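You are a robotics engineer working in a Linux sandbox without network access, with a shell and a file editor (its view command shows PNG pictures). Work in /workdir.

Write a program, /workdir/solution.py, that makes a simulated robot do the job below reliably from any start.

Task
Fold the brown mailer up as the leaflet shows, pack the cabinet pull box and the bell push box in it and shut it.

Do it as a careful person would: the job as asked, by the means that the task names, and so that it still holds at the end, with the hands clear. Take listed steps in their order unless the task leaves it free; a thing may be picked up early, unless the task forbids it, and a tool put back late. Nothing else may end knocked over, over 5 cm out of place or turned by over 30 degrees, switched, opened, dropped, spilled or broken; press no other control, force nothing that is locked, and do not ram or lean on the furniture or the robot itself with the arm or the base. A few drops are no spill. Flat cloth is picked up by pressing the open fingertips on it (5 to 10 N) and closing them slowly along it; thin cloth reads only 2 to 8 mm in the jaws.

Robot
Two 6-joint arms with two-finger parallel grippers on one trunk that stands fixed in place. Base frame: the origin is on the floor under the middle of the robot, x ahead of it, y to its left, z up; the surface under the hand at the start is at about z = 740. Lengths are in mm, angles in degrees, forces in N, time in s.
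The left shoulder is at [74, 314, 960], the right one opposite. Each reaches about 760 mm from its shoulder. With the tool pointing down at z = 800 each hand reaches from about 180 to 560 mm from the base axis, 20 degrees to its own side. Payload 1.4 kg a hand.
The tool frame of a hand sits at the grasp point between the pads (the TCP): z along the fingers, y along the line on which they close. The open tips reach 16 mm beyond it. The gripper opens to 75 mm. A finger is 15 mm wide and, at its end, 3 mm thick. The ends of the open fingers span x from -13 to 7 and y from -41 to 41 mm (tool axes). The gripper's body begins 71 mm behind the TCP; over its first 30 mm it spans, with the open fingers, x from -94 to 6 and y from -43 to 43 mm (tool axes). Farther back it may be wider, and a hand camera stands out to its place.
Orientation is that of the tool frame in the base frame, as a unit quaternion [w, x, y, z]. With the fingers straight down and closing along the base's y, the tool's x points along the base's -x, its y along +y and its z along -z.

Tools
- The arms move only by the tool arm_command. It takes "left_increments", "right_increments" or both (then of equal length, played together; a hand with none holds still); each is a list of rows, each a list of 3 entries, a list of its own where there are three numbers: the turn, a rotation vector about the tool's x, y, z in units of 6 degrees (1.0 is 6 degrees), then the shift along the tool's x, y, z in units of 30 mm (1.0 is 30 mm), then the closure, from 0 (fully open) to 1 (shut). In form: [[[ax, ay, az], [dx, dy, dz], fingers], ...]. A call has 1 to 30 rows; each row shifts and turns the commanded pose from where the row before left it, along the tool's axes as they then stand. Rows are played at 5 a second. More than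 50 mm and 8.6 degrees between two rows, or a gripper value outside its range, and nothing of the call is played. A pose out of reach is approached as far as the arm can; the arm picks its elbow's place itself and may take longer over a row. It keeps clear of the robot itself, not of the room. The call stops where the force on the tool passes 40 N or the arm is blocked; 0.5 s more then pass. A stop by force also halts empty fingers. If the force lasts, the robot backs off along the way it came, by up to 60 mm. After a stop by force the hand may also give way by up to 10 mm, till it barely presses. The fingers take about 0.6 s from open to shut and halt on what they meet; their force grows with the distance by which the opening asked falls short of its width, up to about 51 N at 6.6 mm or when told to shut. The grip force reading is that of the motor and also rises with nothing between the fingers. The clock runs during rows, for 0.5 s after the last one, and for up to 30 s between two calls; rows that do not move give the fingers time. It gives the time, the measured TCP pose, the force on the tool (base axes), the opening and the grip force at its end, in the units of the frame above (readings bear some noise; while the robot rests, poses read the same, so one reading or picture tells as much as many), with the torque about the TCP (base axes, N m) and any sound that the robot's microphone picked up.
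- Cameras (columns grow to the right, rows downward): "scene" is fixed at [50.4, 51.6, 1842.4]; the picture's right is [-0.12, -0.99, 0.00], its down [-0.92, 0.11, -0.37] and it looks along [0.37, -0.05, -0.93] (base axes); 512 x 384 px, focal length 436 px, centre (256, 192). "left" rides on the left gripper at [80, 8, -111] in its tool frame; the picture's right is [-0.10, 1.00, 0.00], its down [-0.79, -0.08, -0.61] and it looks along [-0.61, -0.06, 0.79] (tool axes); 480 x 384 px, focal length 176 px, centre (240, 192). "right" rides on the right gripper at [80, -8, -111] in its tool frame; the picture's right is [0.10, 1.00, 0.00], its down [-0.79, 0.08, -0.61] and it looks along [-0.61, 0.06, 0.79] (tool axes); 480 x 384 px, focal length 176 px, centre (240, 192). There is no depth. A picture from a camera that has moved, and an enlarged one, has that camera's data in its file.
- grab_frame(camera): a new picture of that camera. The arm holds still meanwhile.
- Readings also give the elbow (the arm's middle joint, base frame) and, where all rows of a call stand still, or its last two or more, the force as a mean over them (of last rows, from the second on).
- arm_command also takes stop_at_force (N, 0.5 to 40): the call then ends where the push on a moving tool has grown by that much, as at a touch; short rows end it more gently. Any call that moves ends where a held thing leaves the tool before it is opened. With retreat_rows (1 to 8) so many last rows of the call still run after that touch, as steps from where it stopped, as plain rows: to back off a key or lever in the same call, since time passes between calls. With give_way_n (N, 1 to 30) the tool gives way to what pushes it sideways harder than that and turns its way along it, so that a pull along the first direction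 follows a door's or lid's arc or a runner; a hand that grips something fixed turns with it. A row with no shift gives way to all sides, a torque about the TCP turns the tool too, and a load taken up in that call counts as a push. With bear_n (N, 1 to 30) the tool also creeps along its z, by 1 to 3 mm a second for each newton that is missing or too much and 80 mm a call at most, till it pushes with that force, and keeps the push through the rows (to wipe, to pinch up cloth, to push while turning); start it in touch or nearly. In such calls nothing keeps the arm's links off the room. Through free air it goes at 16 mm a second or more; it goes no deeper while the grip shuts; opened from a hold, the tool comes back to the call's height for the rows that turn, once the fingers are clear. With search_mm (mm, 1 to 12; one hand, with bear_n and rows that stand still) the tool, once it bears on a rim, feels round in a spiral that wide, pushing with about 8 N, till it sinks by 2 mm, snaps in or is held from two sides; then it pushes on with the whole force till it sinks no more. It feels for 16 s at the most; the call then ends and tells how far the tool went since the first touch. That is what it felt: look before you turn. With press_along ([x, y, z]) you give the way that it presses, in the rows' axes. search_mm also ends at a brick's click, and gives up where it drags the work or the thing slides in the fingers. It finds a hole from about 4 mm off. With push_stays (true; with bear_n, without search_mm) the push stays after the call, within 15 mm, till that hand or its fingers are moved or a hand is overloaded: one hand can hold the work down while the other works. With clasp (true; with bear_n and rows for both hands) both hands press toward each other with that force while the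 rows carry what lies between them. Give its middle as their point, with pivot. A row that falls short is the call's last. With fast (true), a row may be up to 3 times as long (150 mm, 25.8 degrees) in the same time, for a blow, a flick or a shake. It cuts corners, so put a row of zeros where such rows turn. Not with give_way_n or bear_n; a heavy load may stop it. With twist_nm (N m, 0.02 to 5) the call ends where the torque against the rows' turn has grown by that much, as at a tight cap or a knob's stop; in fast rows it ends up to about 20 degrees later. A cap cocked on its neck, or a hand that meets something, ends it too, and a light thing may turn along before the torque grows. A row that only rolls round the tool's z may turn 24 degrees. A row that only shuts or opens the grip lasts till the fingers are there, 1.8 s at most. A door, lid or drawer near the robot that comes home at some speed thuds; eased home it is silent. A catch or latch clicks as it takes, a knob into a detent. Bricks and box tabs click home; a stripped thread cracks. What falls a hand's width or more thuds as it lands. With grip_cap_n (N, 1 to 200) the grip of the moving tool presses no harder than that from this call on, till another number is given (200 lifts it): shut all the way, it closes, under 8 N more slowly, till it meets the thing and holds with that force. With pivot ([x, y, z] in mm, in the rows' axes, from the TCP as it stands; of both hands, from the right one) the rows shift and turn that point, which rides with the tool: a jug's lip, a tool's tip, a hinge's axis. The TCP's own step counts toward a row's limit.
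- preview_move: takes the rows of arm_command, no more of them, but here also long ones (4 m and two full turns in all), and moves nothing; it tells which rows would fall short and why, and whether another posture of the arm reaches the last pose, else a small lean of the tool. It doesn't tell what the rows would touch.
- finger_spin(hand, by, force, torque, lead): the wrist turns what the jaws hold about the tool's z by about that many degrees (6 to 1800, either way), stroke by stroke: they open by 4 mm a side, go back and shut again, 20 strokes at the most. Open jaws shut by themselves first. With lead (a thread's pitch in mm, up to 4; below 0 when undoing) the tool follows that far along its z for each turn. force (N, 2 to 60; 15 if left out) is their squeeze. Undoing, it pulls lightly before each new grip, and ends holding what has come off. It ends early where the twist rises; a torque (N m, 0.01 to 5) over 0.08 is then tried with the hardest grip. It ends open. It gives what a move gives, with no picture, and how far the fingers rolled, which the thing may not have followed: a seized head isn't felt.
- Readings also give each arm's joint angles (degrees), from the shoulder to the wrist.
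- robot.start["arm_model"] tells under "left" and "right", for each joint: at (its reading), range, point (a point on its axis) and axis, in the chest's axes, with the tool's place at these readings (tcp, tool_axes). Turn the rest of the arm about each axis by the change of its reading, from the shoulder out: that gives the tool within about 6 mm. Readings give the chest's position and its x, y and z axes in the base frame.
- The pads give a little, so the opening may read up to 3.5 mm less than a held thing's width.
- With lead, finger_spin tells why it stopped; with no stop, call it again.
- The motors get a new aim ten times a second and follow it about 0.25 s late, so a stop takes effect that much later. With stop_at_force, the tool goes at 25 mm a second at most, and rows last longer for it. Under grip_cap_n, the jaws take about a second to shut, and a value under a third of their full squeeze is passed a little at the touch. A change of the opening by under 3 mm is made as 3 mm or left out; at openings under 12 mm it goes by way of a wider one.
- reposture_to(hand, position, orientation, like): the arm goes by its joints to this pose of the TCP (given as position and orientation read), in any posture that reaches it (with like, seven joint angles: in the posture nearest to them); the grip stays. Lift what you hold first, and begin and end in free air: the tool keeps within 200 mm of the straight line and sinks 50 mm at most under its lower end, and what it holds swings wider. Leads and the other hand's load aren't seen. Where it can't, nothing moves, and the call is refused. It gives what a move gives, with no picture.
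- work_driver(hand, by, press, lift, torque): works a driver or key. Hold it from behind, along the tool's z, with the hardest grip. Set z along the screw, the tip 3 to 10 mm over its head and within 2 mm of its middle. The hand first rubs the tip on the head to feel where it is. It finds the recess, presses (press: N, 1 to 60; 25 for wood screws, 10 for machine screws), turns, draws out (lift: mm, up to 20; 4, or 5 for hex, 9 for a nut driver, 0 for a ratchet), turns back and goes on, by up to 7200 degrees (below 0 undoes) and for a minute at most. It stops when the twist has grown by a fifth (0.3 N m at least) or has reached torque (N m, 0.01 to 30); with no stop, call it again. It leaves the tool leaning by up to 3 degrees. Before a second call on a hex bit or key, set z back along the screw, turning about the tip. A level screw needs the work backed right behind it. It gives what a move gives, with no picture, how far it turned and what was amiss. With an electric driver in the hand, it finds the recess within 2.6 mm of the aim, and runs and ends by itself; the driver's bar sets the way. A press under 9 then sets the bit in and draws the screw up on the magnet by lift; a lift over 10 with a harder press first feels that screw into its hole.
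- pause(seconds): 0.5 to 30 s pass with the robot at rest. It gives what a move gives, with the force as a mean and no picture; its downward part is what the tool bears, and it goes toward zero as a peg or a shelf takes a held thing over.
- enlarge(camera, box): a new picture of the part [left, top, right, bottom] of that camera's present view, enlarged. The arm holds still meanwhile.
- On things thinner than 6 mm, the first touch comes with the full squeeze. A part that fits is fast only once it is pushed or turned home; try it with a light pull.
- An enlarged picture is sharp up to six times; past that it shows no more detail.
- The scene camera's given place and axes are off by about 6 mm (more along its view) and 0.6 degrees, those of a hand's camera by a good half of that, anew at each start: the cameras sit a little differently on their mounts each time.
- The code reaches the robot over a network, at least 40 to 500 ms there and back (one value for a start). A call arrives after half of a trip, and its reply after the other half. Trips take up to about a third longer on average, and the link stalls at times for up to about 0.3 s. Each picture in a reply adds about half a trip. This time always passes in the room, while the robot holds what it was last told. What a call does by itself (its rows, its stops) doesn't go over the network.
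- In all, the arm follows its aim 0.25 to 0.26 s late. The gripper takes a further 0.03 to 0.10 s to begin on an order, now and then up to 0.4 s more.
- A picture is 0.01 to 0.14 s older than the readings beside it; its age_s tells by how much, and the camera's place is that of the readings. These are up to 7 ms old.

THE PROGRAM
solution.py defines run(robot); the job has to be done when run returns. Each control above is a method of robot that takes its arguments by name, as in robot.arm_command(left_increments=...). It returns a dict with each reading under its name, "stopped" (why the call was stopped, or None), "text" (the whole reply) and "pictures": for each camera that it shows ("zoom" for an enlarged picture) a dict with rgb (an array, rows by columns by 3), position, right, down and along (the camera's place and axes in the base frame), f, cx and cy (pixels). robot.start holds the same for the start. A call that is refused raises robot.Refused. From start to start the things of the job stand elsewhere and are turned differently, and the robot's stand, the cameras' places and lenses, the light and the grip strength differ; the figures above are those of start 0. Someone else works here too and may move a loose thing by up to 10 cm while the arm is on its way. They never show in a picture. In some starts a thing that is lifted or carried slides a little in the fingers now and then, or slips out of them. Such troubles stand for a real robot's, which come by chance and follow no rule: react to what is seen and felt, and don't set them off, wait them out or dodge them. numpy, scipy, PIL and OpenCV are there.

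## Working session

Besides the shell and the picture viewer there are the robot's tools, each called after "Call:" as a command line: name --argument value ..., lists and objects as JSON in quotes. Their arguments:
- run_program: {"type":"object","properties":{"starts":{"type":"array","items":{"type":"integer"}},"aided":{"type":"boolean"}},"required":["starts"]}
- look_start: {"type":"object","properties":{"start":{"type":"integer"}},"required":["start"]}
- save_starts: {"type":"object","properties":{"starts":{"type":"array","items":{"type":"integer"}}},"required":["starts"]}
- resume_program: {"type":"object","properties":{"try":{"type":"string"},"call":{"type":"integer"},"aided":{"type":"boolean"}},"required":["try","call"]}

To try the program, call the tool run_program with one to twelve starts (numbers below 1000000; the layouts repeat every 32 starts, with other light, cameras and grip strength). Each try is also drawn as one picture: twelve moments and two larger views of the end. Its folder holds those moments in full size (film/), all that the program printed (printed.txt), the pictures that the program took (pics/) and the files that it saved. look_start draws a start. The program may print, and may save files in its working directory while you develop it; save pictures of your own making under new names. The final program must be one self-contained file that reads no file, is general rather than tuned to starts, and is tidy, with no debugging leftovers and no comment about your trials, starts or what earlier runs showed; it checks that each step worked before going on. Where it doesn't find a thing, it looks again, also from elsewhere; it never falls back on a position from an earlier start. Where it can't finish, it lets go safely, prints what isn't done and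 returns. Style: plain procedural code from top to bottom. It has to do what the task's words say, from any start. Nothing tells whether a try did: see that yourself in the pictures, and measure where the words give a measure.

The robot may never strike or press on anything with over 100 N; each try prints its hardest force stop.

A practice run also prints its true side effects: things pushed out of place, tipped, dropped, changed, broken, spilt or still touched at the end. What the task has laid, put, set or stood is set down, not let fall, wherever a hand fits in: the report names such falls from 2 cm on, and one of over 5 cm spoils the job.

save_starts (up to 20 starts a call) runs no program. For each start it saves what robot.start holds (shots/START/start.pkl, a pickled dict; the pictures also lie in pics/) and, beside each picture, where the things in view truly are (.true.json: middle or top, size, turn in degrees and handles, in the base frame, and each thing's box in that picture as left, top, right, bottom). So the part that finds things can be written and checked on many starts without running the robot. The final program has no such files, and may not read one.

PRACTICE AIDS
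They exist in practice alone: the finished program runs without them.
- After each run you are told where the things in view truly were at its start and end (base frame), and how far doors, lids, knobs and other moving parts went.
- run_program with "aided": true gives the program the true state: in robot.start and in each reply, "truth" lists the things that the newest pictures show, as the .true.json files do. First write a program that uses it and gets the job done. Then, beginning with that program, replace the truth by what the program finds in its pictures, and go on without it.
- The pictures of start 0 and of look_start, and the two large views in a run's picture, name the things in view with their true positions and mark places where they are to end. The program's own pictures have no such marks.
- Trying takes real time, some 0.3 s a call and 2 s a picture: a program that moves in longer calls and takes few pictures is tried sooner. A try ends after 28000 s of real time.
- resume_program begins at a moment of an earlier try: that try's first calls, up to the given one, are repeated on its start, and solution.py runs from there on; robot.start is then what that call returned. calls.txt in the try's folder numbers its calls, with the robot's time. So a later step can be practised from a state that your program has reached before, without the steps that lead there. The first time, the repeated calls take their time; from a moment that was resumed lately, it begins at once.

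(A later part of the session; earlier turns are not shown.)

```bash
cd /workdir && cat dev/job.py
```

```text
# ---------------------------------------------------------------- poses about the mailer
FLIP_X, FLIP_Y = np.diag([-1.0, 1, 1, 1]), np.diag([1.0, -1, 1, 1])


def slant(heading, dip, roll=90):
    """Tool pointing toward heading (degrees from X) and down by dip; roll turns the camera up from below."""
    z = rot(UP, heading) @ rot([0, 1, 0], dip) @ [1, 0, 0]
    below = rot(UP, heading) @ rot([0, 1, 0], dip) @ [0, 0, -1]
    return axes(z, x=rot(z, roll) @ below)


def at(hand, R, point, tip=TIP):
    """Pose with the tip at a point of the mailer frame; given for the right hand, mirrored for the left."""
    T = pose(R, np.asarray(point, float) - R @ tip)
    return world['M'] @ (T if hand == 'right' else FLIP_X @ T @ FLIP_Y)


def own(hand, v):
    """A vector of the right hand's version of the mailer frame, in the base frame."""
    return world['M'][:3, :3] @ (np.asarray(v, float) * [SIDE[hand], 1, 1])


def hold(hand, R, x, y, force=20):
    """Presses the shut fingers on the mailer's floor."""
    arms[hand]['tip'] = TIP
    swing({hand: at(hand, R, [x, y, 90])}, grip=1)
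    move({hand: at(hand, R, [x, y, 8])}, step=15, rest=1)
    move({hand: at(hand, R, [x, y, 1])}, step=4)
    move({hand: aim(hand)}, push={hand: -force * UP})


def let_go(hand, height=100):
    move({hand: aim(hand)}, push={hand: 0 * UP})
    move({hand: shifted(aim(hand), height * UP)}, step=20)


def prise(hand, hinge, out, length, camera, lean, top=42):
    """Bends a flat panel up: one finger bears behind its crease, the other lifts its edge. True if the edge was held."""
    out, hinge = np.array([*out, 0.0]), np.array([*hinge, 1.5])
    gap = min(75, length + 11)
    camera = np.array([*camera, 0.0])
    flat = rot(np.cross(UP, camera), lean) @ axes([0, 0, -1], x=camera)
    heel = np.array([7 if lean > 0 else -4, -np.sign(flat[:, 1] @ out) * gap / 2, 15])
    place = lambda a, up=0: at(hand, rot(np.cross(out, UP), a) @ flat, hinge + (length + 5 - gap) * out + up * UP, heel)
    bear = lambda share: heel * [1, share * SIDE[hand], 1]
    swing({hand: place(-3, 60)}, grip=1 - gap / 75)
    move({hand: place(-3, 5)}, step=15, rest=2)
    settle(hand)
    arms[hand]['tip'] = bear(0)
    move({hand: place(-3, -1)}, step=3)
    move({hand: place(-3, -2)}, push={hand: -8 * UP}, rest=1)
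    arms[hand]['tip'] = bear(0.4)
    move({hand: place(-3, -3)}, push={hand: -18 * UP}, rest=1)
    move({hand: aim(hand)}, grip=1, rest=6, grip_cap_n=12)
    before = last[hand + '_finger_gap']
    arms[hand]['tip'] = bear(1)
    move({hand: place(top, -2)}, turn=3, rest=1)
    held = last[hand + '_finger_gap'] > length - 10
    print('  prise', before, last[hand + '_finger_gap'], tstr())
    move({hand: aim(hand)}, grip=0, rest=2)
    move({hand: aim(hand)}, push={hand: 0 * UP})
    move({hand: place(top / 2, 60)}, step=15)
    return held


def crease_torque(angle, length=190):
    """N mm that a crease takes while it is being bent to that angle."""
    return (13 * min(1, angle / 15) + 0.36 * angle) * 4.0 * length / 190


def sweep_wall(hand, sy, path):
    """Pushes the front (sy -1) or back (sy 1) wall along (angle, radius, x, heading, dip), leaning into its crease."""
    for a, r, x, heading, dip in path:
        c, s = np.cos(np.radians(a)), np.sin(np.radians(a))
        goal = at(hand, slant(heading, dip), [x, sy * (HALF_Y + r * c + 5 * s), max(1.5, r * s - 5 * c)])
        move({hand: goal}, step=8, turn=4, push={hand: own(hand, [0, -sy * s, c]) * crease_torque(a) / r})
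        show(hand, str(a), world['M'])


def slide_under(hand, R, start, end):
    """Sets the shut fingers down beside a bent panel and slides them under its edge."""
    arms[hand]['tip'] = TIP
    swing({hand: at(hand, R, [*start, 60])}, grip=1)
    move({hand: at(hand, R, [*start, 6])}, step=15, rest=1)
    settle(hand)
    move({hand: [at(hand, R, [*start, 1]), at(hand, R, [*end, 1])]}, step=6, rest=1)
    show(hand, 'under', world['M'])


def raise_front():
    hold('left', slant(180, 58), 10, 25)
    slide_under('right', slant(138, 33), (65, -146), (65, -114))
    sweep_wall('right', -1, [(25, 52, 60, 138, 33), (45, 48, 55, 138, 35), (65, 44, 50, 138, 45), (90, 40, 50, 138, 55),
                             (115, 42, 50, 138, 60), (140, 46, 50, 138, 65)])
    move({'right': at('right', slant(138, 68), [50, -14, 17])}, step=6, push={'right': -15 * UP}, rest=40)
    show('right', 'pressed', world['M'])
    move({'right': at('right', slant(138, 60), [50, -45, 46])}, step=10, push={'right': 0 * UP})
    move({'right': [at('right', slant(138, 55), p) for p in ([50, -85, 46], [60, -110, 90])]}, step=15)
    let_go('left')


def wing_grip(a, depth=114):
    """The left hand's hold on the lid's wing while the back wall stands at angle a."""
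    bend = np.interp(a, [0, 30, 60, 90, 115, 145], [30, 25, 15, -5, -22, -36])
    F = panel_frames({'back': a, 'right wing': bend})['right wing']
    return at('left', F[:3, :3] @ slant(191, 0), apply(F, [depth, 192, 0]))


def raise_back():
    hold('right', slant(150, 55), 35, -15)
    arms['left']['tip'] = TIP
    grip = wing_grip(0)
    before = shifted(grip, own('left', [42, 0, 0]))
    swing({'left': shifted(before, 60 * UP)}, grip=0.62)
    move({'left': shifted(before, 6 * UP)}, step=15, rest=1)
    settle('left')
    move({'left': [before, grip]}, step=6, rest=1); show('left', 'in', world['M'])
    move({'left': grip}, grip=1, rest=4, grip_cap_n=200); show('left', 'pinch', world['M'])
    for a in range(15, 100, 16):
        normal = [0, -np.sin(np.radians(a)), np.cos(np.radians(a))]
        move({'left': [wing_grip(a - 8), wing_grip(a)]}, step=14, turn=4, push={'left': own('left', normal) * crease_torque(a) / 80})
        show('left', str(a), world['M'])
    move({'left': aim('left')}, push={'left': -6 * UP})
    let_go('right', 30)
    move({'right': at('right', slant(150, 55), [210, -40, 110])}, step=20); show('left', 'alone', world['M'])
    for a in (110, 125, 137, 148):
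        move({'left': [wing_grip(a - 6), wing_grip(a)]}, step=10, turn=4); show('left', str(a), world['M'])
    snap('scene')
    move({'left': [wing_grip(a) for a in (135, 120, 105, 90, 78)]}, step=14, turn=4, push={'left': -2 * UP})
    move({'left': aim('left')}, push={'left': 0 * UP}); show('left', 'back', world['M'])
    move({'left': aim('left')}, grip=0.3, rest=2)
    move({'left': wing_grip(78, 175)}, step=15)


def flat_pose(x, y, yaw):
    return pose(rot(UP, yaw), [x, y, 741.5])


def presser(hand, point):
    """Pose of shut fingers standing on a point, leaning back toward their shoulder the farther off it is."""
    away = point[:2] - [60, -300 * SIDE[hand]]
    R = slant(np.degrees(np.arctan2(away[1], away[0])), np.interp(np.linalg.norm(away), [330, 560], [80, 55]), -60 * SIDE[hand])
    return pose(R, point - R @ TIP)


def drag_flat(goal):
    """Slides the flat blank toward a pose with a finger of each hand on it."""
    M = world['M']
    turn = rotvec(goal[:3, :3] @ M[:3, :3].T)[2]
    share = min(1, 55 / (abs(turn) + 1e-6))
    way = [between(M, goal, s) for s in np.linspace(0, share, 6)]
    spots = np.array([(x, y, 0.5) for x, y in [(0, 0), (0, 95), (0, 185), (0, -95), (60, 190), (-60, 190)]
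                      + [(s * x, y) for s in (1, -1) for x, y in ((135, 0), (203, 0), (120, 92), (120, -92), (60, 95), (60, -95))]])
    tracks = np.array([apply(T, spots) for T in way])
    reach = {h: np.linalg.norm(tracks[..., :2] - [60, -300 * SIDE[h]], axis=-1) for h in HANDS}
    cost = {h: (np.maximum(np.abs(reach[h] - 400) - 70, 0).max(0) + np.maximum(270 - tracks[..., 0], 0).max(0)) for h in HANDS}
    across = (tracks[:, :, None, 1] - tracks[:, None, :, 1]).min(0)
    total = cost['left'][:, None] + cost['right'][None] + 3 * np.maximum(190 - across, 0) - 0.1 * np.minimum(across, 320)
    picks = dict(zip(HANDS, np.unravel_index(total.argmin(), total.shape)))
    track = {h: tracks[:, picks[h]] for h in HANDS}
    print('  drag', round(turn), {h: spots[picks[h]][:2] for h in HANDS}, round(total.min()))
    place = lambda k, up=0: {h: presser(h, track[h][k] + up * UP) for h in HANDS}
    for h in HANDS:
        arms[h]['tip'] = TIP
    swing(place(0, 70), grip=1)
    move(place(0, 6), step=15, rest=1)
    move(place(0), step=4, push={h: -7 * UP for h in HANDS}, rest=1)
    for k in range(1, len(way)):
        pull = {h: track[h][k] - track[h][k - 1] for h in HANDS}
        move(place(k), step=10, push={h: 4 * pull[h] / max(np.linalg.norm(pull[h]), 5) - 7 * UP for h in HANDS})
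    for h in HANDS: show(h, '   end')
    move({h: aim(h) for h in HANDS}, push={h: 0 * UP for h in HANDS})
    move({h: shifted(aim(h), 70 * UP) for h in HANDS}, step=15)


def grasp_pose(P, flip, lean, height=7):
    """Tool pose over a box lying at P (x along its length), the jaws across it."""
    R = rot([0, 1, 0], lean) @ axes([0, 0, -1], x=[flip, 0, 0])
    return P @ pose(R, [0, 0, height] - R @ TIP)


def best_grasp(hand, places):
    options = [(flip, lean) for flip in (1, -1) for lean in (0, -12, 12, -24, 24, -34, 34)]
    score = lambda o: min(15, *[posture(hand, grasp_pose(P, *o))[1] for P in places]) - abs(o[1]) / 10
    return max(options, key=score)


def carry(hand, start, goal):
    how = best_grasp(hand, [start, goal])
    A, B = grasp_pose(start, *how), grasp_pose(goal, *how)
    swing({hand: shifted(A, 70 * UP)}, grip=0)
    move({hand: shifted(A, 25 * UP)}, step=20, rest=1)
    settle(hand)
    move({hand: A}, step=10, rest=1)
    move({hand: A}, grip=1, rest=6, grip_cap_n=15)
    print('  carry', how, last[hand + '_finger_gap'])
    move({hand: [shifted(A, 30 * UP), shifted(B, 30 * UP)]}, step=20)
    move({hand: B}, step=8, rest=1)
    move({hand: B}, grip=0, rest=3)
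    move({hand: shifted(B, 80 * UP)}, step=20)


def front_grip(hand, lift=0):
    F = panel_frames({'front': world['angles']['front']})['front']
    return at(hand, F[:3, :3] @ axes([-0.4, 1, 0], x=[1, 0, 0]), apply(F, [55, -HALF_Y - 42 - lift, 0]))


def take_front(hand):
    arms[hand]['tip'] = TIP
    swing({hand: front_grip(hand, 70)}, grip=0.45)
    move({hand: front_grip(hand)}, step=15, rest=1)
    settle(hand)
    move({hand: aim(hand)}, grip=1, rest=4, grip_cap_n=200); show(hand, 'pinch', world['M'])


def follow(hand, grip):
    """Moves the believed place of the mailer by as much as the hand that grips it is off its grip."""
    world['M'] = shifted(world['M'], (apply(tool_pose(hand), TIP) - apply(grip, TIP)) * [1, 1, 0])


def lean_front(hand, angle, force=12):
    world['angles']['front'] = angle
    move({hand: aim(hand)}, push={hand: -force * UP})
    move({hand: front_grip(hand)}, step=6, turn=4, rest=1); show(hand, 'lean', world['M'])
    follow(hand, front_grip(hand))
    move({hand: front_grip(hand)})


def leave_front(hand):
    move({hand: aim(hand)}, push={hand: 0 * UP})
    move({hand: aim(hand)}, grip=0.5, rest=2)
    move({hand: front_grip(hand, 80)}, step=20)


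def shift_mailer(hand, goal):
    """Slides the mailer to a pose by its front wall."""
    M, way = world['M'], []
    for s in np.linspace(0, 1, 5)[1:]:
        world['M'] = between(M, goal, s)
        way.append(front_grip(hand))
    move({hand: way}, step=15, turn=4, rest=1)


def fold_ear(hand, wall):
    """Sweeps an ear round till it lies against its wall, so that it springs back square."""
    sy = 1 if wall == 'back' else -1
    def spot(e, reach=40, up=0, give=0):
        stands = world['angles'][wall]
        stands = np.interp(e, [-10, 33], [stands, max(stands, 64)]) - give
        F = panel_frames({wall: stands, f'right {wall} ear': e})[f'right {wall} ear']
        R = slant(*(np.interp(e, [40, 130], v) for v in ([180, 120], [45, 50], [90, 110]))) if sy > 0 else \
            slant(np.interp(e, [-20, 40], [170, 150]), 60, np.interp(e, [-20, 60], [55, 90]))
        return at(hand, R, apply(F, [94.9 + reach, sy * (HALF_Y + 30), -5]) + up * UP), own(hand, F[:3, 2])
    first = min(30, world['angles'].get(f'{hand} {wall} ear', 0)) - 25
    arms[hand]['tip'] = TIP
    swing({hand: shifted(spot(first, 75 if sy > 0 else 45, 30)[0], (0 if sy > 0 else 50) * UP)}, grip=1)
    move({hand: spot(first)[0]}, step=15)
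    for e in range(33 * (first > -5), 166, 33):
        move({hand: [spot(e - 16)[0], spot(e)[0]]}, step=10, turn=5, push={hand: spot(e)[1] * crease_torque(e, 60) / 40})
    move({hand: spot(175, give=8 * (sy > 0))[0]}, step=5, rest=10)
    show(hand, wall + ' ear', world['M'])
    move({hand: [spot(130)[0], spot(100)[0], spot(70)[0]]}, step=12, push={hand: 0 * UP})
    move({hand: spot(70, 40, 70)[0]}, step=20)


def hold_back_ear(hand):
    """Takes a back ear between the fingers and presses it down, which stands the back wall upright."""
    wall, ear = world['angles']['back'], world['angles'][hand + ' back ear']
    def grip(wall, ear, up=0):
        F = panel_frames({'back': wall, 'right back ear': ear})['right back ear']
        R = F[:3, :3] @ panel_frames({'back': 90, 'right back ear': 90})['right back ear'][:3, :3].T
        return at(hand, R @ slant(90, 42, 0), apply(F, [94.9 + 38, HALF_Y + 30, 0]) + up * UP)
    arms[hand]['tip'] = TIP
    swing({hand: grip(wall, ear, 70)}, grip=0.5)
    move({hand: grip(wall, ear)}, step=15, rest=1)
    settle(hand)
    move({hand: aim(hand)}, grip=1, rest=4, grip_cap_n=200); show(hand, 'pinch', world['M'])
    move({hand: aim(hand)}, push={hand: -5 * UP})
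    move({hand: grip(91, 90)}, step=4, turn=3, push={hand: -15 * UP}, rest=2); show(hand, 'upright', world['M'])


def roll_side(hand):
    """Lifts a side, rolls it over the ears between the open fingers and squeezes it home."""
    slide_under(hand, slant(180, 33), (254, -15), (222, -15))
    for outer, top, inner, reach, dip, force in (
            (20, 6, 25, 52, 33, 2), (45, 10, 36, 50, 33, 2), (68, 10, 42, 48, 33, 2), (86, 12, 46, 46, 33, 2),
            (55, 0, 18, 36, 33, 0), (52, 0, 18, 16, 30, 0), (75, 6, 26, 16, 30, 2), (88, 14, 40, 16, 30, 7),
            (88, 45, 42, 20, 33, 7), (88, 80, 45, 28, 45, 6), (87, 92, 48, 38, 62, 4), (86, 95, 58, 44, 78, 2), (87, 95, 68, 42, 90, 0)):
        F = panel_frames({'right outer': outer, 'right top': top, 'right inner': inner})['right inner']
        tip = apply(F, [172 + reach, -15 - outer / 12, -3])
        gap = 0 if top < 40 else min(75, (103 - tip[0]) / np.sin(np.radians(dip)))
        R = slant(180, dip) @ rot([0, 1, 0], np.interp(outer, [20, 50], [0, -22]))
        upper = np.array([1.5, np.sign(R[2, 1] - R[0, 1]) * gap / 2, 15])
        arms[hand]['tip'] = upper * [1, SIDE[hand], 1]
        move({hand: at(hand, R, tip, upper)}, step=8, turn=3, gap=gap, push={hand: own(hand, F[:3, 2]) * force}, rest=1)
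        show(hand, f'{outer},{top},{inner}', world['M'], arms[hand]['tip'])
    arms[hand]['tip'] = TIP
    deep = lambda x: at(hand, R, [x, -20, 13])
    move({hand: aim(hand)}, gap=32, rest=1)
    move({hand: deep(89)}, step=5, rest=1); show(hand, 'deep', world['M'])
    move({hand: deep(95)}, step=1.5, gap=12, rest=1)
    move({hand: deep(95)}, grip=1, rest=6, grip_cap_n=200); show(hand, 'squeeze', world['M'])
    if not 6 < last[hand + '_finger_gap'] < 12:
        return False
    follow(hand, deep(95))
    top = lambda z: at(hand, R, [95, -10, z])
    move({hand: deep(95)}, gap=26, rest=1)
    move({hand: top(80)}, step=12); show(hand, 'up', world['M'])
    move({hand: top(80)}, gap=4, rest=3)
    settle(hand); show(hand, 'over', world['M'])
    last.pop('heard', None)
    move({hand: top(71)}, step=3)
    for f in (6, 14):
        move({hand: top(71)}, push={hand: -f * UP}, rest=2); show(hand, 'seat', world['M'])
    move({hand: top(71)}, push={hand: 0 * UP})
    move({hand: top(120)}, step=15)
    return 'click' in last.get('heard', '')


def pack(hand, start, width, spot, tilt, along):
    """Picks a box up and sets it on the mailer's floor, leaning away from the lid."""
    upright = lambda lean: rot([0, 1, 0], lean) @ axes([0, 0, -1], x=[1, 0, 0])
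    pick = lambda turn, lean: start @ pose(rot(UP, turn), [0, 0, 0]) @ pose(upright(lean), [along, 0, 9] - upright(lean) @ TIP)
    height = 1.5 + width / 2 * np.sin(np.radians(tilt)) + 9 * np.cos(np.radians(tilt))
    put = lambda lean: at(hand, rot([1, 0, 0], tilt) @ upright(lean), [spot[0] + along, spot[1], height])
    turn, lean = max([(turn, lean) for turn in (0, 180) for lean in (0, 10, 20, 30)],
                     key=lambda o: min(30, posture(hand, pick(*o))[1], posture(hand, put(o[1]))[1]) - o[1] / 10)
    A, B = pick(turn, lean), put(lean)
    arms[hand]['tip'] = TIP
    swing({hand: shifted(A, 70 * UP)}, grip=0)
    move({hand: shifted(A, 25 * UP)}, step=20, rest=1)
    settle(hand)
    move({hand: A}, step=10, rest=1)
    move({hand: A}, grip=1, rest=6, grip_cap_n=15)
    print('  pack', turn, lean, last[hand + '_finger_gap'])
    move({hand: shifted(A, 90 * UP)}, step=20)
    back = own(hand, [0, -np.tan(np.radians(tilt)), 1])
    swing({hand: shifted(B, 60 * back + 30 * UP)})
    move({hand: shifted(B, 30 * UP)}, step=15, rest=1)
    settle(hand); show(hand, 'over', world['M'])
    move({hand: B}, step=5, push={hand: -2 * UP}, rest=1); show(hand, 'down', world['M'])
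    move({hand: B}, gap=width + 7, rest=3); show(hand, 'open', world['M'])
    move({hand: shifted(B, 90 * back)}, step=12, push={hand: 0 * UP})


def push_forward(hand, x, start, end):
    """Slides a packed box toward the front wall with the shut fingers."""
    R = rot([1, 0, 0], 28) @ rot([0, 1, 0], 15) @ axes([0, 0, -1], x=[1, 0, 0])
    move({hand: at(hand, R, [x, start - 30, 80])}, step=15, grip=1, rest=2)
    move({hand: at(hand, R, [x, start, 30])}, step=15, rest=1)
    settle(hand)
    move({hand: [at(hand, R, [x, start, 12]), at(hand, R, [x, end, 12])]}, step=5, rest=2)
    settle(hand); show(hand, 'pushed', world['M'])
    move({hand: [at(hand, R, [x, end + 6, 15]), at(hand, R, [x, end - 30, 100])]}, step=15)


def lid_frame(lid, flap=None):
    return panel_frames({'back': world['angles']['back'], 'lid': lid, 'flap': flap or 0})['lid' if flap is None else 'flap']


def straddle(hand, x, front, behind, lid=0):
    """Fingers from the side astride the lid, their tips x from its middle and so far before and behind it."""
    F = lid_frame(lid)
    R = F[:3, :3] @ rot(UP, 20) @ axes([-1, 0, 0], x=[0, -1, 0])
    return at(hand, R, apply(F, [x, 196, (front + behind) / 2]))


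def follow_wing(hand, path, lid=0):
    for angle, reach, force in path:
        c, s = np.cos(np.radians(angle)), np.sin(np.radians(angle))
        front, behind = reach * s - 3 * c - 2.5 * (angle < 80), np.interp(angle, [85, 110], [-9, -2.5])
        push = own(hand, lid_frame(lid)[:3, :3] @ [-s, 0, max(c, 0)]) * force
        move({hand: straddle(hand, 87.1 + reach * c + 3 * s, front, behind, lid)}, step=8, gap=front - behind, push={hand: push}, rest=1)
        show(hand, f'wing {angle}', world['M'])


def clamp_wing(hand):
    """Folds a wing over between the opening fingers and squeezes it flat on the lid."""
    arms[hand]['tip'] = TIP
    swing({hand: straddle(hand, 170, -14, -14)}, grip=1)
    move({hand: straddle(hand, 137, -14, -14)}, step=15, rest=1)
    settle(hand)
    follow_wing(hand, [(15, 49, 2), (40, 47, 3), (65, 45, 3), (90, 43, 3), (115, 41, 3), (138, 38, 2)])
    move({hand: straddle(hand, 57, 4.5, -1.5)}, step=3, gap=6, push={hand: 0 * UP})
    move({hand: aim(hand)}, grip=1, rest=4, grip_cap_n=200); show(hand, 'clamp', world['M'])


def free_wing(hand, lid=0):
    follow_wing(hand, [(140, 38, 0), (115, 41, 0), (90, 43, 0)], lid)
    move({hand: straddle(hand, 135, 40, -9, lid)}, step=15)


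def slide_back(hand, x, start, end):
    """Drags a packed box away from the front wall with a fingertip on its top."""
    R = rot([1, 0, 0], 15) @ rot([0, 1, 0], 20) @ axes([0, 0, -1], x=[1, 0, 0])
    arms[hand]['tip'] = TIP
    swing({hand: at(hand, R, [x, start - 10, 90])}, grip=1)
    move({hand: at(hand, R, [x, start, 30])}, step=15, rest=1)
    settle(hand)
    move({hand: at(hand, R, [x, start, 21])}, step=4, push={hand: -4 * UP}, rest=1); show(hand, 'on', world['M'])
    move({hand: at(hand, R, [x, end, 21])}, step=4, push={hand: own(hand, [0, 2, -4])}, rest=2); show(hand, 'slid', world['M'])
    move({hand: aim(hand)}, push={hand: 0 * UP})
    move({hand: at(hand, R, [x, end - 25, 100])}, step=15)


def flap_grip(lid, flap, camera, x=65):
    """The right hand's hold on the tuck flap from the side, its camera toward the flap's edge (1) or crease (-1)."""
    F = lid_frame(lid, flap)
    skew = np.interp(lid + flap, [85, 180], [4, -14]) if camera > 0 else 5
    R = F[:3, :3] @ rot(UP, skew) @ axes([-1, 0, 0], x=[0, camera, 0])
    return at('right', R, apply(F, [x, 247.6 + 25 + 4 * camera, 0]))


def take_flap(lid, flap, *how):
    arms['right']['tip'] = TIP
    swing({'right': flap_grip(lid, flap, *how, 115)}, grip=0.55)
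    move({'right': flap_grip(lid, flap, *how, 92)}, step=12, rest=1)
    settle('right')
    move({'right': flap_grip(lid, flap, *how)}, step=8, rest=1)
    settle('right')
    move({'right': aim('right')}, grip=1, rest=4, grip_cap_n=200); show('right', 'pinch', world['M'])


def fold_flap():
    take_flap(0, 0, -1)
    for flap in (30, 60, 87):
        move({'right': [flap_grip(0, a, -1) for a in (flap - 20, flap - 10, flap)]}, step=8, turn=4, rest=1); show('right', f'flap {flap}', world['M'])
    move({'right': aim('right')}, rest=15)
    move({'right': [flap_grip(0, a, -1) for a in (75, 64, 52)]}, step=8, turn=4, rest=1)
    move({'right': aim('right')}, gap=30, rest=2)
    move({'right': flap_grip(0, 52, -1, 120)}, step=15); show('right', 'off', world['M'])


def crease_lid(hand):
    """Tips the clamped lid most of the way down and lets it come back, so that it rests leaning forward."""
    move({hand: [straddle(hand, 57, 4.5, -1.5, a) for a in range(6, 58, 7)]}, step=8, turn=3, push={hand: -6 * UP}, rest=8); show(hand, 'tipped', world['M'])
    move({hand: [straddle(hand, 57, 4.5, -1.5, a) for a in (45, 35, 26)]}, step=8, turn=3, push={hand: -3 * UP})
    move({hand: aim(hand)}, push={hand: 0 * UP}); show(hand, 'back', world['M'])
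    free_wing(hand, 26)


def astride(point, finger, gap, dip):
    """The right hand's pose with its lower (1) or upper (-1) fingertip at a point, pointing toward the lid's hinge."""
    R = rot([1, 0, 0], 90 - dip) @ rot([0, 1, 0], 28) @ axes([0, 0, -1], x=[1, 0, 0])
    return at('right', R, point, [5, finger * gap / 2, 15])


def shut_lid():
    lid, flap = world['angles']['lid'], world['angles']['flap']
    stop = lambda y, z: at('left', slant(180, 38, 0), [-3, y, z])
    nudge = lambda lid, flap: astride(apply(lid_frame(lid, flap), [8, 247.6 + 32, -2.5]), 1, 37, 55)
    press = lambda lid, dip: astride(apply(lid_frame(lid), [8, 247.6 - 32, -2.5]), -1, 75, dip)
    for hand in HANDS:
        arms[hand]['tip'] = TIP
    swing({'right': shifted(nudge(lid, flap), 45 * UP)}, grip=1 - 37 / 75)
    move({'right': shifted(nudge(lid, flap), 8 * UP)}, step=12, rest=1)
    settle('right')
    move({'right': [nudge(*w) for w in np.linspace((lid, flap), (45, flap + 8), 4)]}, step=6, push={'right': -1 * UP}, rest=1); show('right', 'tipped', world['M'])
    lid, flap = 45, flap + 8
    world['angles'].update(lid=lid, flap=flap)
    swing({'left': stop(90, 100)}, grip=1)
    move({'left': stop(76, 52)}, step=12, rest=1)
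    settle('left')
    move({'left': stop(68, 52)}, step=3, rest=1, push={'left': own('left', [0, -1, 0])}); show('left', 'stop', world['M'])
    for goal, force, down in (((46, 72), 3, 0), ((48, 88), 5, 0), ((51, 103), 7, 1), ((54, 116), 8, 2), ((62, 116), 8, 3), ((69, 112), 7, 3)):
        way = np.linspace((lid, flap), goal, 3)[1:]
        lid, flap = goal
        back = own('right', [0, force, 0])
        move({'right': [nudge(*w) for w in way], 'left': [aim('left')] * 2}, step=5, rest=2, push={'right': back - down * UP, 'left': -0.8 * back})
        show('right', f'tuck {goal}', world['M']); show('left', '     ', world['M'])
    world['angles'].update(lid=lid, flap=flap)
    snap('left'); snap('right'); snap('scene')
    move({'right': nudge(70, 104), 'left': aim('left')}, step=3, push={'right': -3 * UP, 'left': 0 * UP}, rest=1); show('right', 'eased', world['M'])
    move({'right': press(72, 68)}, step=3, gap=75, rest=2); show('right', 'open', world['M'])
    move({'right': [press(80, 72), press(90, 75)]}, step=5, push={'right': -4 * UP}, rest=2); show('right', 'down', world['M'])
    for f in (10, 18):
        move({'right': aim('right')}, push={'right': -f * UP}, rest=10); show('right', 'home', world['M'])
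    move({'right': aim('right')}, push={'right': 0 * UP})
    move({'right': shifted(aim('right'), own('right', [0, -20, 70]))}, step=8, rest=5); show('right', 'off', world['M'])
    move({'left': [stop(80, 60), stop(85, 120)]}, step=15)
```

```bash
cd /workdir && cat dev/clear.py dev/dbg.py dev/aid.py dev/lib.py dev/e15.py dev/e18.py dev/e21.py dev/e22.py dev/e23.py
```

```text
# ---------------------------------------------------------------- keeping clear
world = {'M': np.eye(4), 'angles': {}, 'things': {}}     # the mailer's pose and folds; name -> (pose, half size)
TABLE = 740.0
PLATE = (pose(np.eye(3), [32, 0, 886]), np.array([133, 425, 7]))


def finger_points():
    points = []
    for z in (15, 5, -12, -30, -48, -66):
        wide = np.interp(-z, [-15, 35, 52], [-4, -50, -94])
        thick = np.interp(-z, [-15, 12, 55], [2.5, 6.5, 22])
        points += [(x, y, z) for x in np.linspace(wide, 7, 2 + int((7 - wide) / 25)) for y in (0, thick)]
    return np.array(points)


FINGER = finger_points()
BODY = np.array([(x, y, -81, 12) for x in np.linspace(-82, -6, 5) for y in np.linspace(-31, 31, 4)]
                + [(-44, 0, z, 30) for z in (-112, -135)] + [(-44, 0, -166, 34)]
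                + [(x, 0, -118, 14) for x in (-5, 15, 35, 55)] + [(86, y, -118, 21) for y in (-8, 8)], float)


def arm_balls(hand, q, gap):
    """Balls (x, y, z, radius) that stand for the arm at the true joint angles q."""
    T, _, pt = forward(hand, q)
    fingers = np.vstack([(FINGER + [0, gap / 2, 0]) * [1, s, 1] for s in (1, -1)])
    balls = np.vstack([np.c_[fingers, np.zeros(len(fingers))], BODY, arms[hand]['load']])
    balls = [np.c_[apply(T, balls[:, :3]), balls[:, 3]]]
    wrist = apply(T, [-44.3, 0, -166])
    for a, b, radius in ((pt[1], pt[2], 40), (pt[2], pt[3], 38), (pt[3], wrist, 33), (wrist, wrist + 68 * unit(pt[4] - wrist), 35)):
        line = np.linspace(a, b, 2 + int(np.linalg.norm(b - a) / 30))
        balls.append(np.c_[line, np.full(len(line), radius)])
    return np.vstack(balls)


def gap_to_block(balls, T, half):
    return np.linalg.norm(np.maximum(np.abs(apply(inv(T), balls[:, :3])) - half, 0), axis=1) - balls[:, 3]


def blocks():
    """All that stands on the table, as blocks."""
    found = list(world['things'].values())
    for name, F in panel_frames(world['angles']).items():
        low, high = PANELS[name][3].min(0), PANELS[name][3].max(0)
        found.append((world['M'] @ F @ twist([*(low + high) / 2, 0, 0, 0, 0]), np.r_[(high - low) / 2, CARD / 2]))
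    return found


def clearance(hand, joints):
    """Least distance of the arm from the things, the table, the robot's plate and the other arm, for each posture."""
    gap, other = 75 * (1 - arms[hand]['grip']), OTHER[hand]
    balls = np.array([arm_balls(hand, q + arms[hand]['offset'], gap) for q in joints])
    flat = balls.reshape(-1, 4)
    others = arm_balls(other, arms[other]['q'] + arms[other]['offset'], 75 * (1 - arms[other]['grip']))
    on_base = np.hypot(flat[:, 0] - 70, np.abs(flat[:, 1]) - 300) < 110
    gaps = [gap_to_block(flat, *block) for block in blocks()]
    gaps += [flat[:, 2] - flat[:, 3] - TABLE, gap_to_block(flat, *PLATE) + 999 * on_base,
             (cdist(flat[:, :3], others[:, :3]) - others[:, 3]).min(1) - flat[:, 3]]
    return np.min(gaps, 0).reshape(len(joints), -1).min(1)


def rest_pose(hand):
    return pose(axes([0, 0, -1], x=[-1, 0, 0]), [270, -SIDE[hand] * 380, 950])


def joints_for(hand, T):
    q = inverse(hand, T, posture(hand, T)[0])[0]
    return q - joint_error(hand, q)


def joint_steps(hand, stops):
    """Joint angles along straight legs between the stops, a row's length apart."""
    steps = []
    for a, b in zip(stops, stops[1:]):
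        poses = [forward(hand, a + s * (b - a))[0] for s in np.linspace(0, 1, 7)]
        gaps = np.array([apart(A, B) for A, B in zip(poses, poses[1:])]).max(0) * 6
        n = int(np.ceil(max(gaps[0] / 32, gaps[1] / 5.5, 1e-3)))
        steps += [a + k / n * (b - a) for k in range(1, n + 1)]
    return steps


def route(hand, end):
    """The shortest of a few ways to the joint angles that keeps clear, else the one that keeps clearest."""
    start = arms[hand]['q']
    def detours(q):
        T = forward(hand, q)[0]
        inward = unit([60 - T[0, 3], -300 * SIDE[hand] - T[1, 3], 0])
        outward = np.array([0, -SIDE[hand], 0])
        shifts = (70 * UP, -70 * T[:3, 2], 110 * inward + 40 * UP, 110 * outward + 30 * UP)
        return [[]] + [[inverse(hand, shifted(T, v), q)[0]] for v in shifts]
    ways = [[start] + a + home + b + [end] for a in detours(start) for b in detours(end)
            for home in ([], [joints_for(hand, rest_pose(hand))])]
    ways.sort(key=lambda way: np.linalg.norm(np.diff(way, axis=0), axis=1).sum() + 10 * len(way))
    first, final = clearance(hand, [start, end])
    best = (-np.inf, None)
    for way in ways:
        steps = joint_steps(hand, way)
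        k = np.arange(len(steps))
        need = np.minimum(25, np.minimum(first + 4 * k, final + 4 * k[::-1]) - 3)
        spare = (clearance(hand, steps) - need).min()
        best = max(best, (spare, steps), key=lambda b: b[0])
        if spare > 0:
            break
    if best[0] < 0: print('  !! route', hand, round(best[0]), round(first), round(final))
    return best[1]


def swing(goals, grip=None, rest=0):
    """Takes hands to true poses in free air, by their joints."""
    for hand in goals if grip is not None else ():
        arms[hand]['grip'] = grip
    ways = {hand: route(hand, joints_for(hand, T)) for hand, T in goals.items()}
    n = max(map(len, ways.values())) + rest
    return send({hand: [row_to(hand, q) for q in way + way[-1:] * (n - len(way))] for hand, way in ways.items()})


# ---------------------------------------------------------------- development aids
import pickle
np.set_printoptions(precision=1, suppress=True, linewidth=200)
LOG = []
KEY = {'wall top': 'top', 'outer wall': 'outer', 'inner wall': 'inner', 'lid wing': 'wing', 'front wall': 'front', 'back wall': 'back', 'tuck flap': 'flap'}
def short(n):
    n = n.replace('brown mailer ', '')
    for a, b in KEY.items(): n = n.replace(a, b)
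    return n
def true_angles(tr=None):
    import collections
    return collections.defaultdict(float, {short(t['name']): t['now'] for t in (tr or last.get('truth') or []) if 'now' in t})
def true_mailer(tr=None):
    m = [t for t in (tr or last.get('truth') or []) if t['name'] == 'brown mailer']
    return '%d,%d,%d,%d,%d' % (*m[0]['centre'], m[0]['yaw'], m[0]['tilt']) if m else ''
def tstr():
    ab = lambda k: ''.join(w[0] for w in k.split()).upper() if ' ' in k else k
    return str(true_mailer()) + ' ' + ' '.join(f'{ab(k)}={v:.0f}' for k, v in sorted(true_angles().items()) if abs(v) > 0.9)
def snap(cam, box=None):
    r = robot.enlarge(camera=cam, box=[int(b) for b in box]) if box is not None else robot.grab_frame(camera=cam)
    p = r['pictures']['zoom' if box is not None else cam]
    if 'truth' in r: last['truth'] = r['truth']
    LOG.append(dict(cam=cam, box=box, pic=p, state={k: v for k, v in last.items() if k not in ('pictures', 'text')}, arms={h: dict(a) for h, a in arms.items()}))
    return p
def save():
    pickle.dump(dict(log=LOG, start=robot.start), open('log.pkl', 'wb'))
def show(h, tag='', M=None, tip=(1.5, 0, 15)):
    T = tool_pose(h); A = aim(h); Mi = inv(M) if M is not None else np.eye(4)
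    want = apply(Mi @ A, tip); tip = apply(Mi @ T, tip)
    print(f"{tag} {h[0]} tip={tip} err={tip - want} F={np.array(last[h + '_ft_force'])} g={last[h + '_finger_gap']:.0f} {tstr()}")
CAL = {11: {'left': ([0.09, -0.19, 0.83, -2.05, -0.25, -0.52], [1.57, -2.47, 4.52, 0.07, 0.19, 0.09]),
            'right': ([-0.27, -0.35, 0.76, -0.64, -0.58, -0.74], [2.95, 3.29, -3.96, -0.2, 0.03, -0.13])},
       27: {'left': ([-1.3, -0.75, 1.56, -0.6, -2.22, 2.16], [-1.8, -0.34, -2.0, 0.06, -0.17, -0.08]), 'right': ([0.29, -1.32, 2.26, -2.45, 0.24, 3.28], [-1.18, 0.82, -0.14, 0.45, -0.08, 0.06])}}
def use_cal(n):
    for h in HANDS:
        arms[h]['offset'] = np.array(CAL[n][h][0]); arms[h]['mount'] = np.array(CAL[n][h][1])
FLATC = {'front': (0, -94.7), 'back': (0, 95.2), 'lid': (0, 188.2), 'flap': (0, 278)}
for _s, _k in (('left', -1), ('right', 1)):
    FLATC.update({_s + ' ' + n: (_k * x, y) for n, x, y in (('front ear', 122.5, -93.7), ('back ear', 122.5, 93.7), ('outer', 132, 0), ('top', 168.9, 0), ('inner', 205.1, 0), ('wing', 112, 189))})
KNOWN = {}
def true_M(tr=None):
    tr = tr or last['truth']; KNOWN.update(true_angles(tr)); F = panel_frames(KNOWN)
    m = [t for t in tr if t['name'] == 'brown mailer'][0]
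    A = [[0, 0, 0]]; B = [m['centre']]
    for t in tr:
        n = short(t['name'])
        if n in FLATC:
            A.append(apply(F[n], [*FLATC[n], 0])); B.append(t['centre'])
    A = np.array(A, float); B = np.array(B, float)
    f = lambda x: np.r_[(apply(pose(rot(UP, x[2]), [x[0], x[1], 741.5]), A) - B)[:, :2].ravel(), (x[2] - m['yaw']) * 1.0]
    x = least_squares(f, [*m['centre'][:2], m['yaw']], loss='soft_l1').x
    return pose(rot(UP, x[2]), [x[0], x[1], 741.5])

def remarks(reply):
    for line in reply['text'].split('\n'):
        if not line.startswith(('t:', 'left_', 'right_', 'chest', 'truth', 'stops so far')) and 'joints allow' not in line and line.strip():
            print('  >>', line[:300])
def preview(h, T):
    D = inv(arms[h]['sent']) @ T
    r = robot.preview_move(**{h + '_increments': [[(rotvec(D[:3, :3]) / 6).tolist(), (D[:3, 3] / 30).tolist(), 0.0]]})
    return r['text']

RESUME = None
class Counter:
    """Counts the calls, so that a checkpoint knows its call number."""
    def __init__(s, r, n=0): s.r = r; s.n = n; s.start = r.start; s.Refused = getattr(r, 'Refused', Exception); s.dry = hasattr(r, 'T') and isinstance(r.T, dict)
    def __getattr__(s, k):
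        def f(*a, **kw):
            s.n += 1
            return getattr(s.r, k)(*a, **kw)
        return f
def mark(name, **extra):
    pickle.dump(dict(n=robot.n, arms=arms, last={k: v for k, v in last.items() if k != 'pictures'}, known=dict(KNOWN), extra=extra, world=globals().get('world')), open(f'mark_{name}.pkl', 'wb'))
    print(f'[{name} call {robot.n} t={last["t"]:.0f}]', tstr())
def begin(r):
    global robot
    if RESUME is None:
        connect(Counter(r)); return None
    import base64
    S = pickle.loads(base64.b64decode(RESUME)); robot = Counter(r, S['n']); arms.update(S['arms']); last.update(S['last']); KNOWN.update(S['known'])
    if S['world'] is not None: world.update(S['world'])
    for h in HANDS: arms[h].setdefault('load', np.zeros((0, 4)))
    if robot.dry: r.resume(S)
    return S
def see(dry=None, **ang):
    swing({h:rest_pose(h) for h in HANDS}); snap('scene'); print('see',tstr())
    if not robot.dry: world['M']=true_M(); world['angles'].update(KNOWN)
    else:
        if dry is not None: world['M']=dry
        world['angles'].update({k.replace('_',' '):v for k,v in ang.items()})
def note():
    KNOWN.update(true_angles()); 
    if not robot.dry: world['angles'].update(KNOWN)
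def item(n):
    t=[t for t in last['truth'] if t['name'].startswith(n)][0]
    return pose(rot(UP,t['yaw']),[*t['centre'][:2],740])
def where():
    for t in last['truth']:
        if t['name'].endswith(' box'): print('   ',t['name'],apply(inv(world['M']),t['centre']),round(t['yaw']-rotvec(world['M'][:3,:3])[2]),t.get('tilt'))
import glob,sys,os
for _f in ('base','model','arm','clear','dbg'): exec(open(f'/workdir/dev/{_f}.py').read())
def load(n=''):
    return pickle.load(open(sorted(glob.glob(f'/workdir/runs/{n}*'))[-1]+'/log.pkl','rb'))
exec(open('/workdir/dev/check.py').read())
class _R: pass
_r=_R(); _r.start=pickle.load(open('/workdir/shots/27/start.pkl','rb')); connect(_r)
def Mat(x,y,yaw): return pose(rot(UP,yaw),[x,y,741.5])
def ok(h,T,gap=75):
    q,m=posture(h,T); B=arm_balls(h,q,gap)
    return m,gap_plate(B),(B[len(FING)*2:,2]-B[len(FING)*2:,3]).min()-740
def see(dry=None):
    swing({h:rest_pose(h) for h in HANDS}); snap('scene'); print('see',tstr())
    if not robot.dry: world['M']=true_M()
    elif dry is not None: world['M']=dry
def item(n):
    t=[t for t in last['truth'] if t['name'].startswith(n)][0]
    return pose(rot(UP,t['yaw']),[*t['centre'][:2],740])
def run(r):
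    S=begin(r); use_cal(27); F=flat_pose(410,110,-56)
    if S is None:
        see(true_M())
        carry('left',item('cabinet'),pose(rot(UP,180),[400,520,740]))
        for k in range(3):
            drag_flat(F); see(F)
            d=apart(world['M'],F)
            if d[0]<15 and d[1]<4: break
        mark('placed')
        for a in (('left',(87.1,190),(1,0),57.1,(0,-1),34,45),('left',(30,-61.5),(0,-1),66.2,(1,0),20,45)):
            for k in range(3):
                if prise(*a): break
        see(); mark('prised')
        raise_front(); see(); mark('front')
    raise_back(); see(); mark('back')
def see(dry=None, **ang):
    swing({h:rest_pose(h) for h in HANDS}); snap('scene'); print('see',tstr())
    if not robot.dry: world['M']=true_M(); world['angles'].update(KNOWN)
    else:
        if dry is not None: world['M']=dry
        world['angles'].update({k.replace('_',' '):v for k,v in ang.items()})
def note():
    KNOWN.update(true_angles()); 
    if not robot.dry: world['angles'].update(KNOWN)
def run(r):
    S=begin(r); use_cal(27); C=flat_pose(435,10,-90); world['angles'].update(KNOWN)
    if STAGE<1:
        raise_front(); see(front=88,left_front_ear=-25,right_front_ear=-25); mark('front')
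    if STAGE<2:
        raise_back(); see(flat_pose(431,106,-56),back=70); take_front('right'); shift_mailer('right',C); leave_front('right'); see(C); mark('square')
    if STAGE<3:
        for h in ('right','left'):
            take_front(OTHER[h]); shift_mailer(OTHER[h],C); lean_front(OTHER[h],74)
            fold_ear(h,'back'); fold_ear(h,'front')
            swing({h:rest_pose(h)}); lean_front(OTHER[h],92); leave_front(OTHER[h])
            note(); see(left_back_ear=85,back=55)
        mark('ears')
    h='right'
    if STAGE<4:
        for k in range(3):
            if prise(h,(172,0),(1,0),63.8,(0,-1),18,45) or robot.dry: break
        note(); mark('prised')
    hold_back_ear('left'); mark('held'); roll_side(h); swing({h:rest_pose(h)})
    move({'left':aim('left')},push={'left':0*UP}); move({'left':aim('left')},grip=0.5,rest=2); let_go('left'); see(); mark('side')
STAGE=2
def run(r):
    S=begin(r); use_cal(27); note(); h='left'; M=world['M']
    R=slant(180,90)@rot([0,1,0],-22); P=lambda z,y=-15: at(h,R,[95,y,z])
    swing({h:P(110)},grip=0.6); move({h:P(75)},step=15,rest=1); settle(h); move({h:P(22)},step=10,rest=1); show(h,'in',M)
    move({h:P(22)},grip=1,rest=5,grip_cap_n=200); show(h,'hard',M); print(last[h+'_finger_force'])
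    move({h:P(22)},grip=1,rest=3,grip_cap_n=10); show(h,'light',M); print(last[h+'_finger_force'])
    for f in (8,16,22):
        move({h:P(18)},push={h:-f*UP},rest=2); show(h,'down %d'%f,M)
    move({h:aim(h)},push={h:0*UP}); move({h:aim(h)},gap=28,rest=2); show(h,'open',M)
    move({h:P(80,-10)},step=12); move({h:P(80,-10)},gap=4,rest=3); settle(h)
    for f in (6,14):
        move({h:P(71,-10)},push={h:-f*UP},rest=2); show(h,'seat %d'%f,M)
    move({h:aim(h)},push={h:0*UP}); move({h:P(120)},step=15); see(); mark('sides')
def run(r):
    S=begin(r); use_cal(27); note()
    if STAGE<1:
        red=pose(rot(UP,-144),[558,-218,740]); teal=pose(rot(UP,180),[403,520,740])
        pack('right',red,50,(5,0),10,0); push_forward('right',5,40,7); see(); where()
        pack('left',teal,45,(-4,32),24,0); see(); where(); mark('packed')
    if STAGE<2:
        take_front('right'); shift_mailer('right',flat_pose(440,-10,-90)); lean_front('right',89)
        clamp_wing('left'); world['angles']['left wing']=178; move({'left':aim('left')},push={'left':-10*UP}); leave_front('right'); mark('clamped')
    if STAGE<3:
        fold_flap('right'); world['angles']['flap']=90; mark('flap')
    if STAGE<4:
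        clamp_wing('right'); move({'right':aim('right')},rest=6); free_wing('right'); world['angles']['right wing']=95; swing({'right':rest_pose('right')}); mark('wings')
    if STAGE<5:
        crease_lid('left'); world['angles'].update({'lid':26,'left wing':100}); see(); where(); mark('creased')
    shut_lid(); see(); where(); mark('shut')
STAGE=2
def run(r):
    S=begin(r); use_cal(27); note()
    if STAGE<3:
        slide_back('right',15,-28,-6)
        world['M']=flat_pose(445,25,-94); move({'left':straddle('left',57,4.5,-1.5)},step=5,turn=2,push={'left':-3*UP},rest=1); move({'left':aim('left')},push={'left':-10*UP},rest=1)
        if not robot.dry: world['M']=true_M()
        fold_flap(); world['angles']['flap']=50; mark('flap')
    if STAGE<4:
        clamp_wing('right'); move({'right':aim('right')},rest=6); free_wing('right'); world['angles']['right wing']=95; swing({'right':rest_pose('right')}); mark('wings')
    if STAGE<5:
        crease_lid('left'); world['angles'].update({'lid':26,'left wing':100}); see(); where(); mark('creased')
    world["angles"].update(lid=26,flap=48); shut_lid(); see(); where(); robot.pause(seconds=20); snap('scene'); mark('shut')
STAGE=5
```

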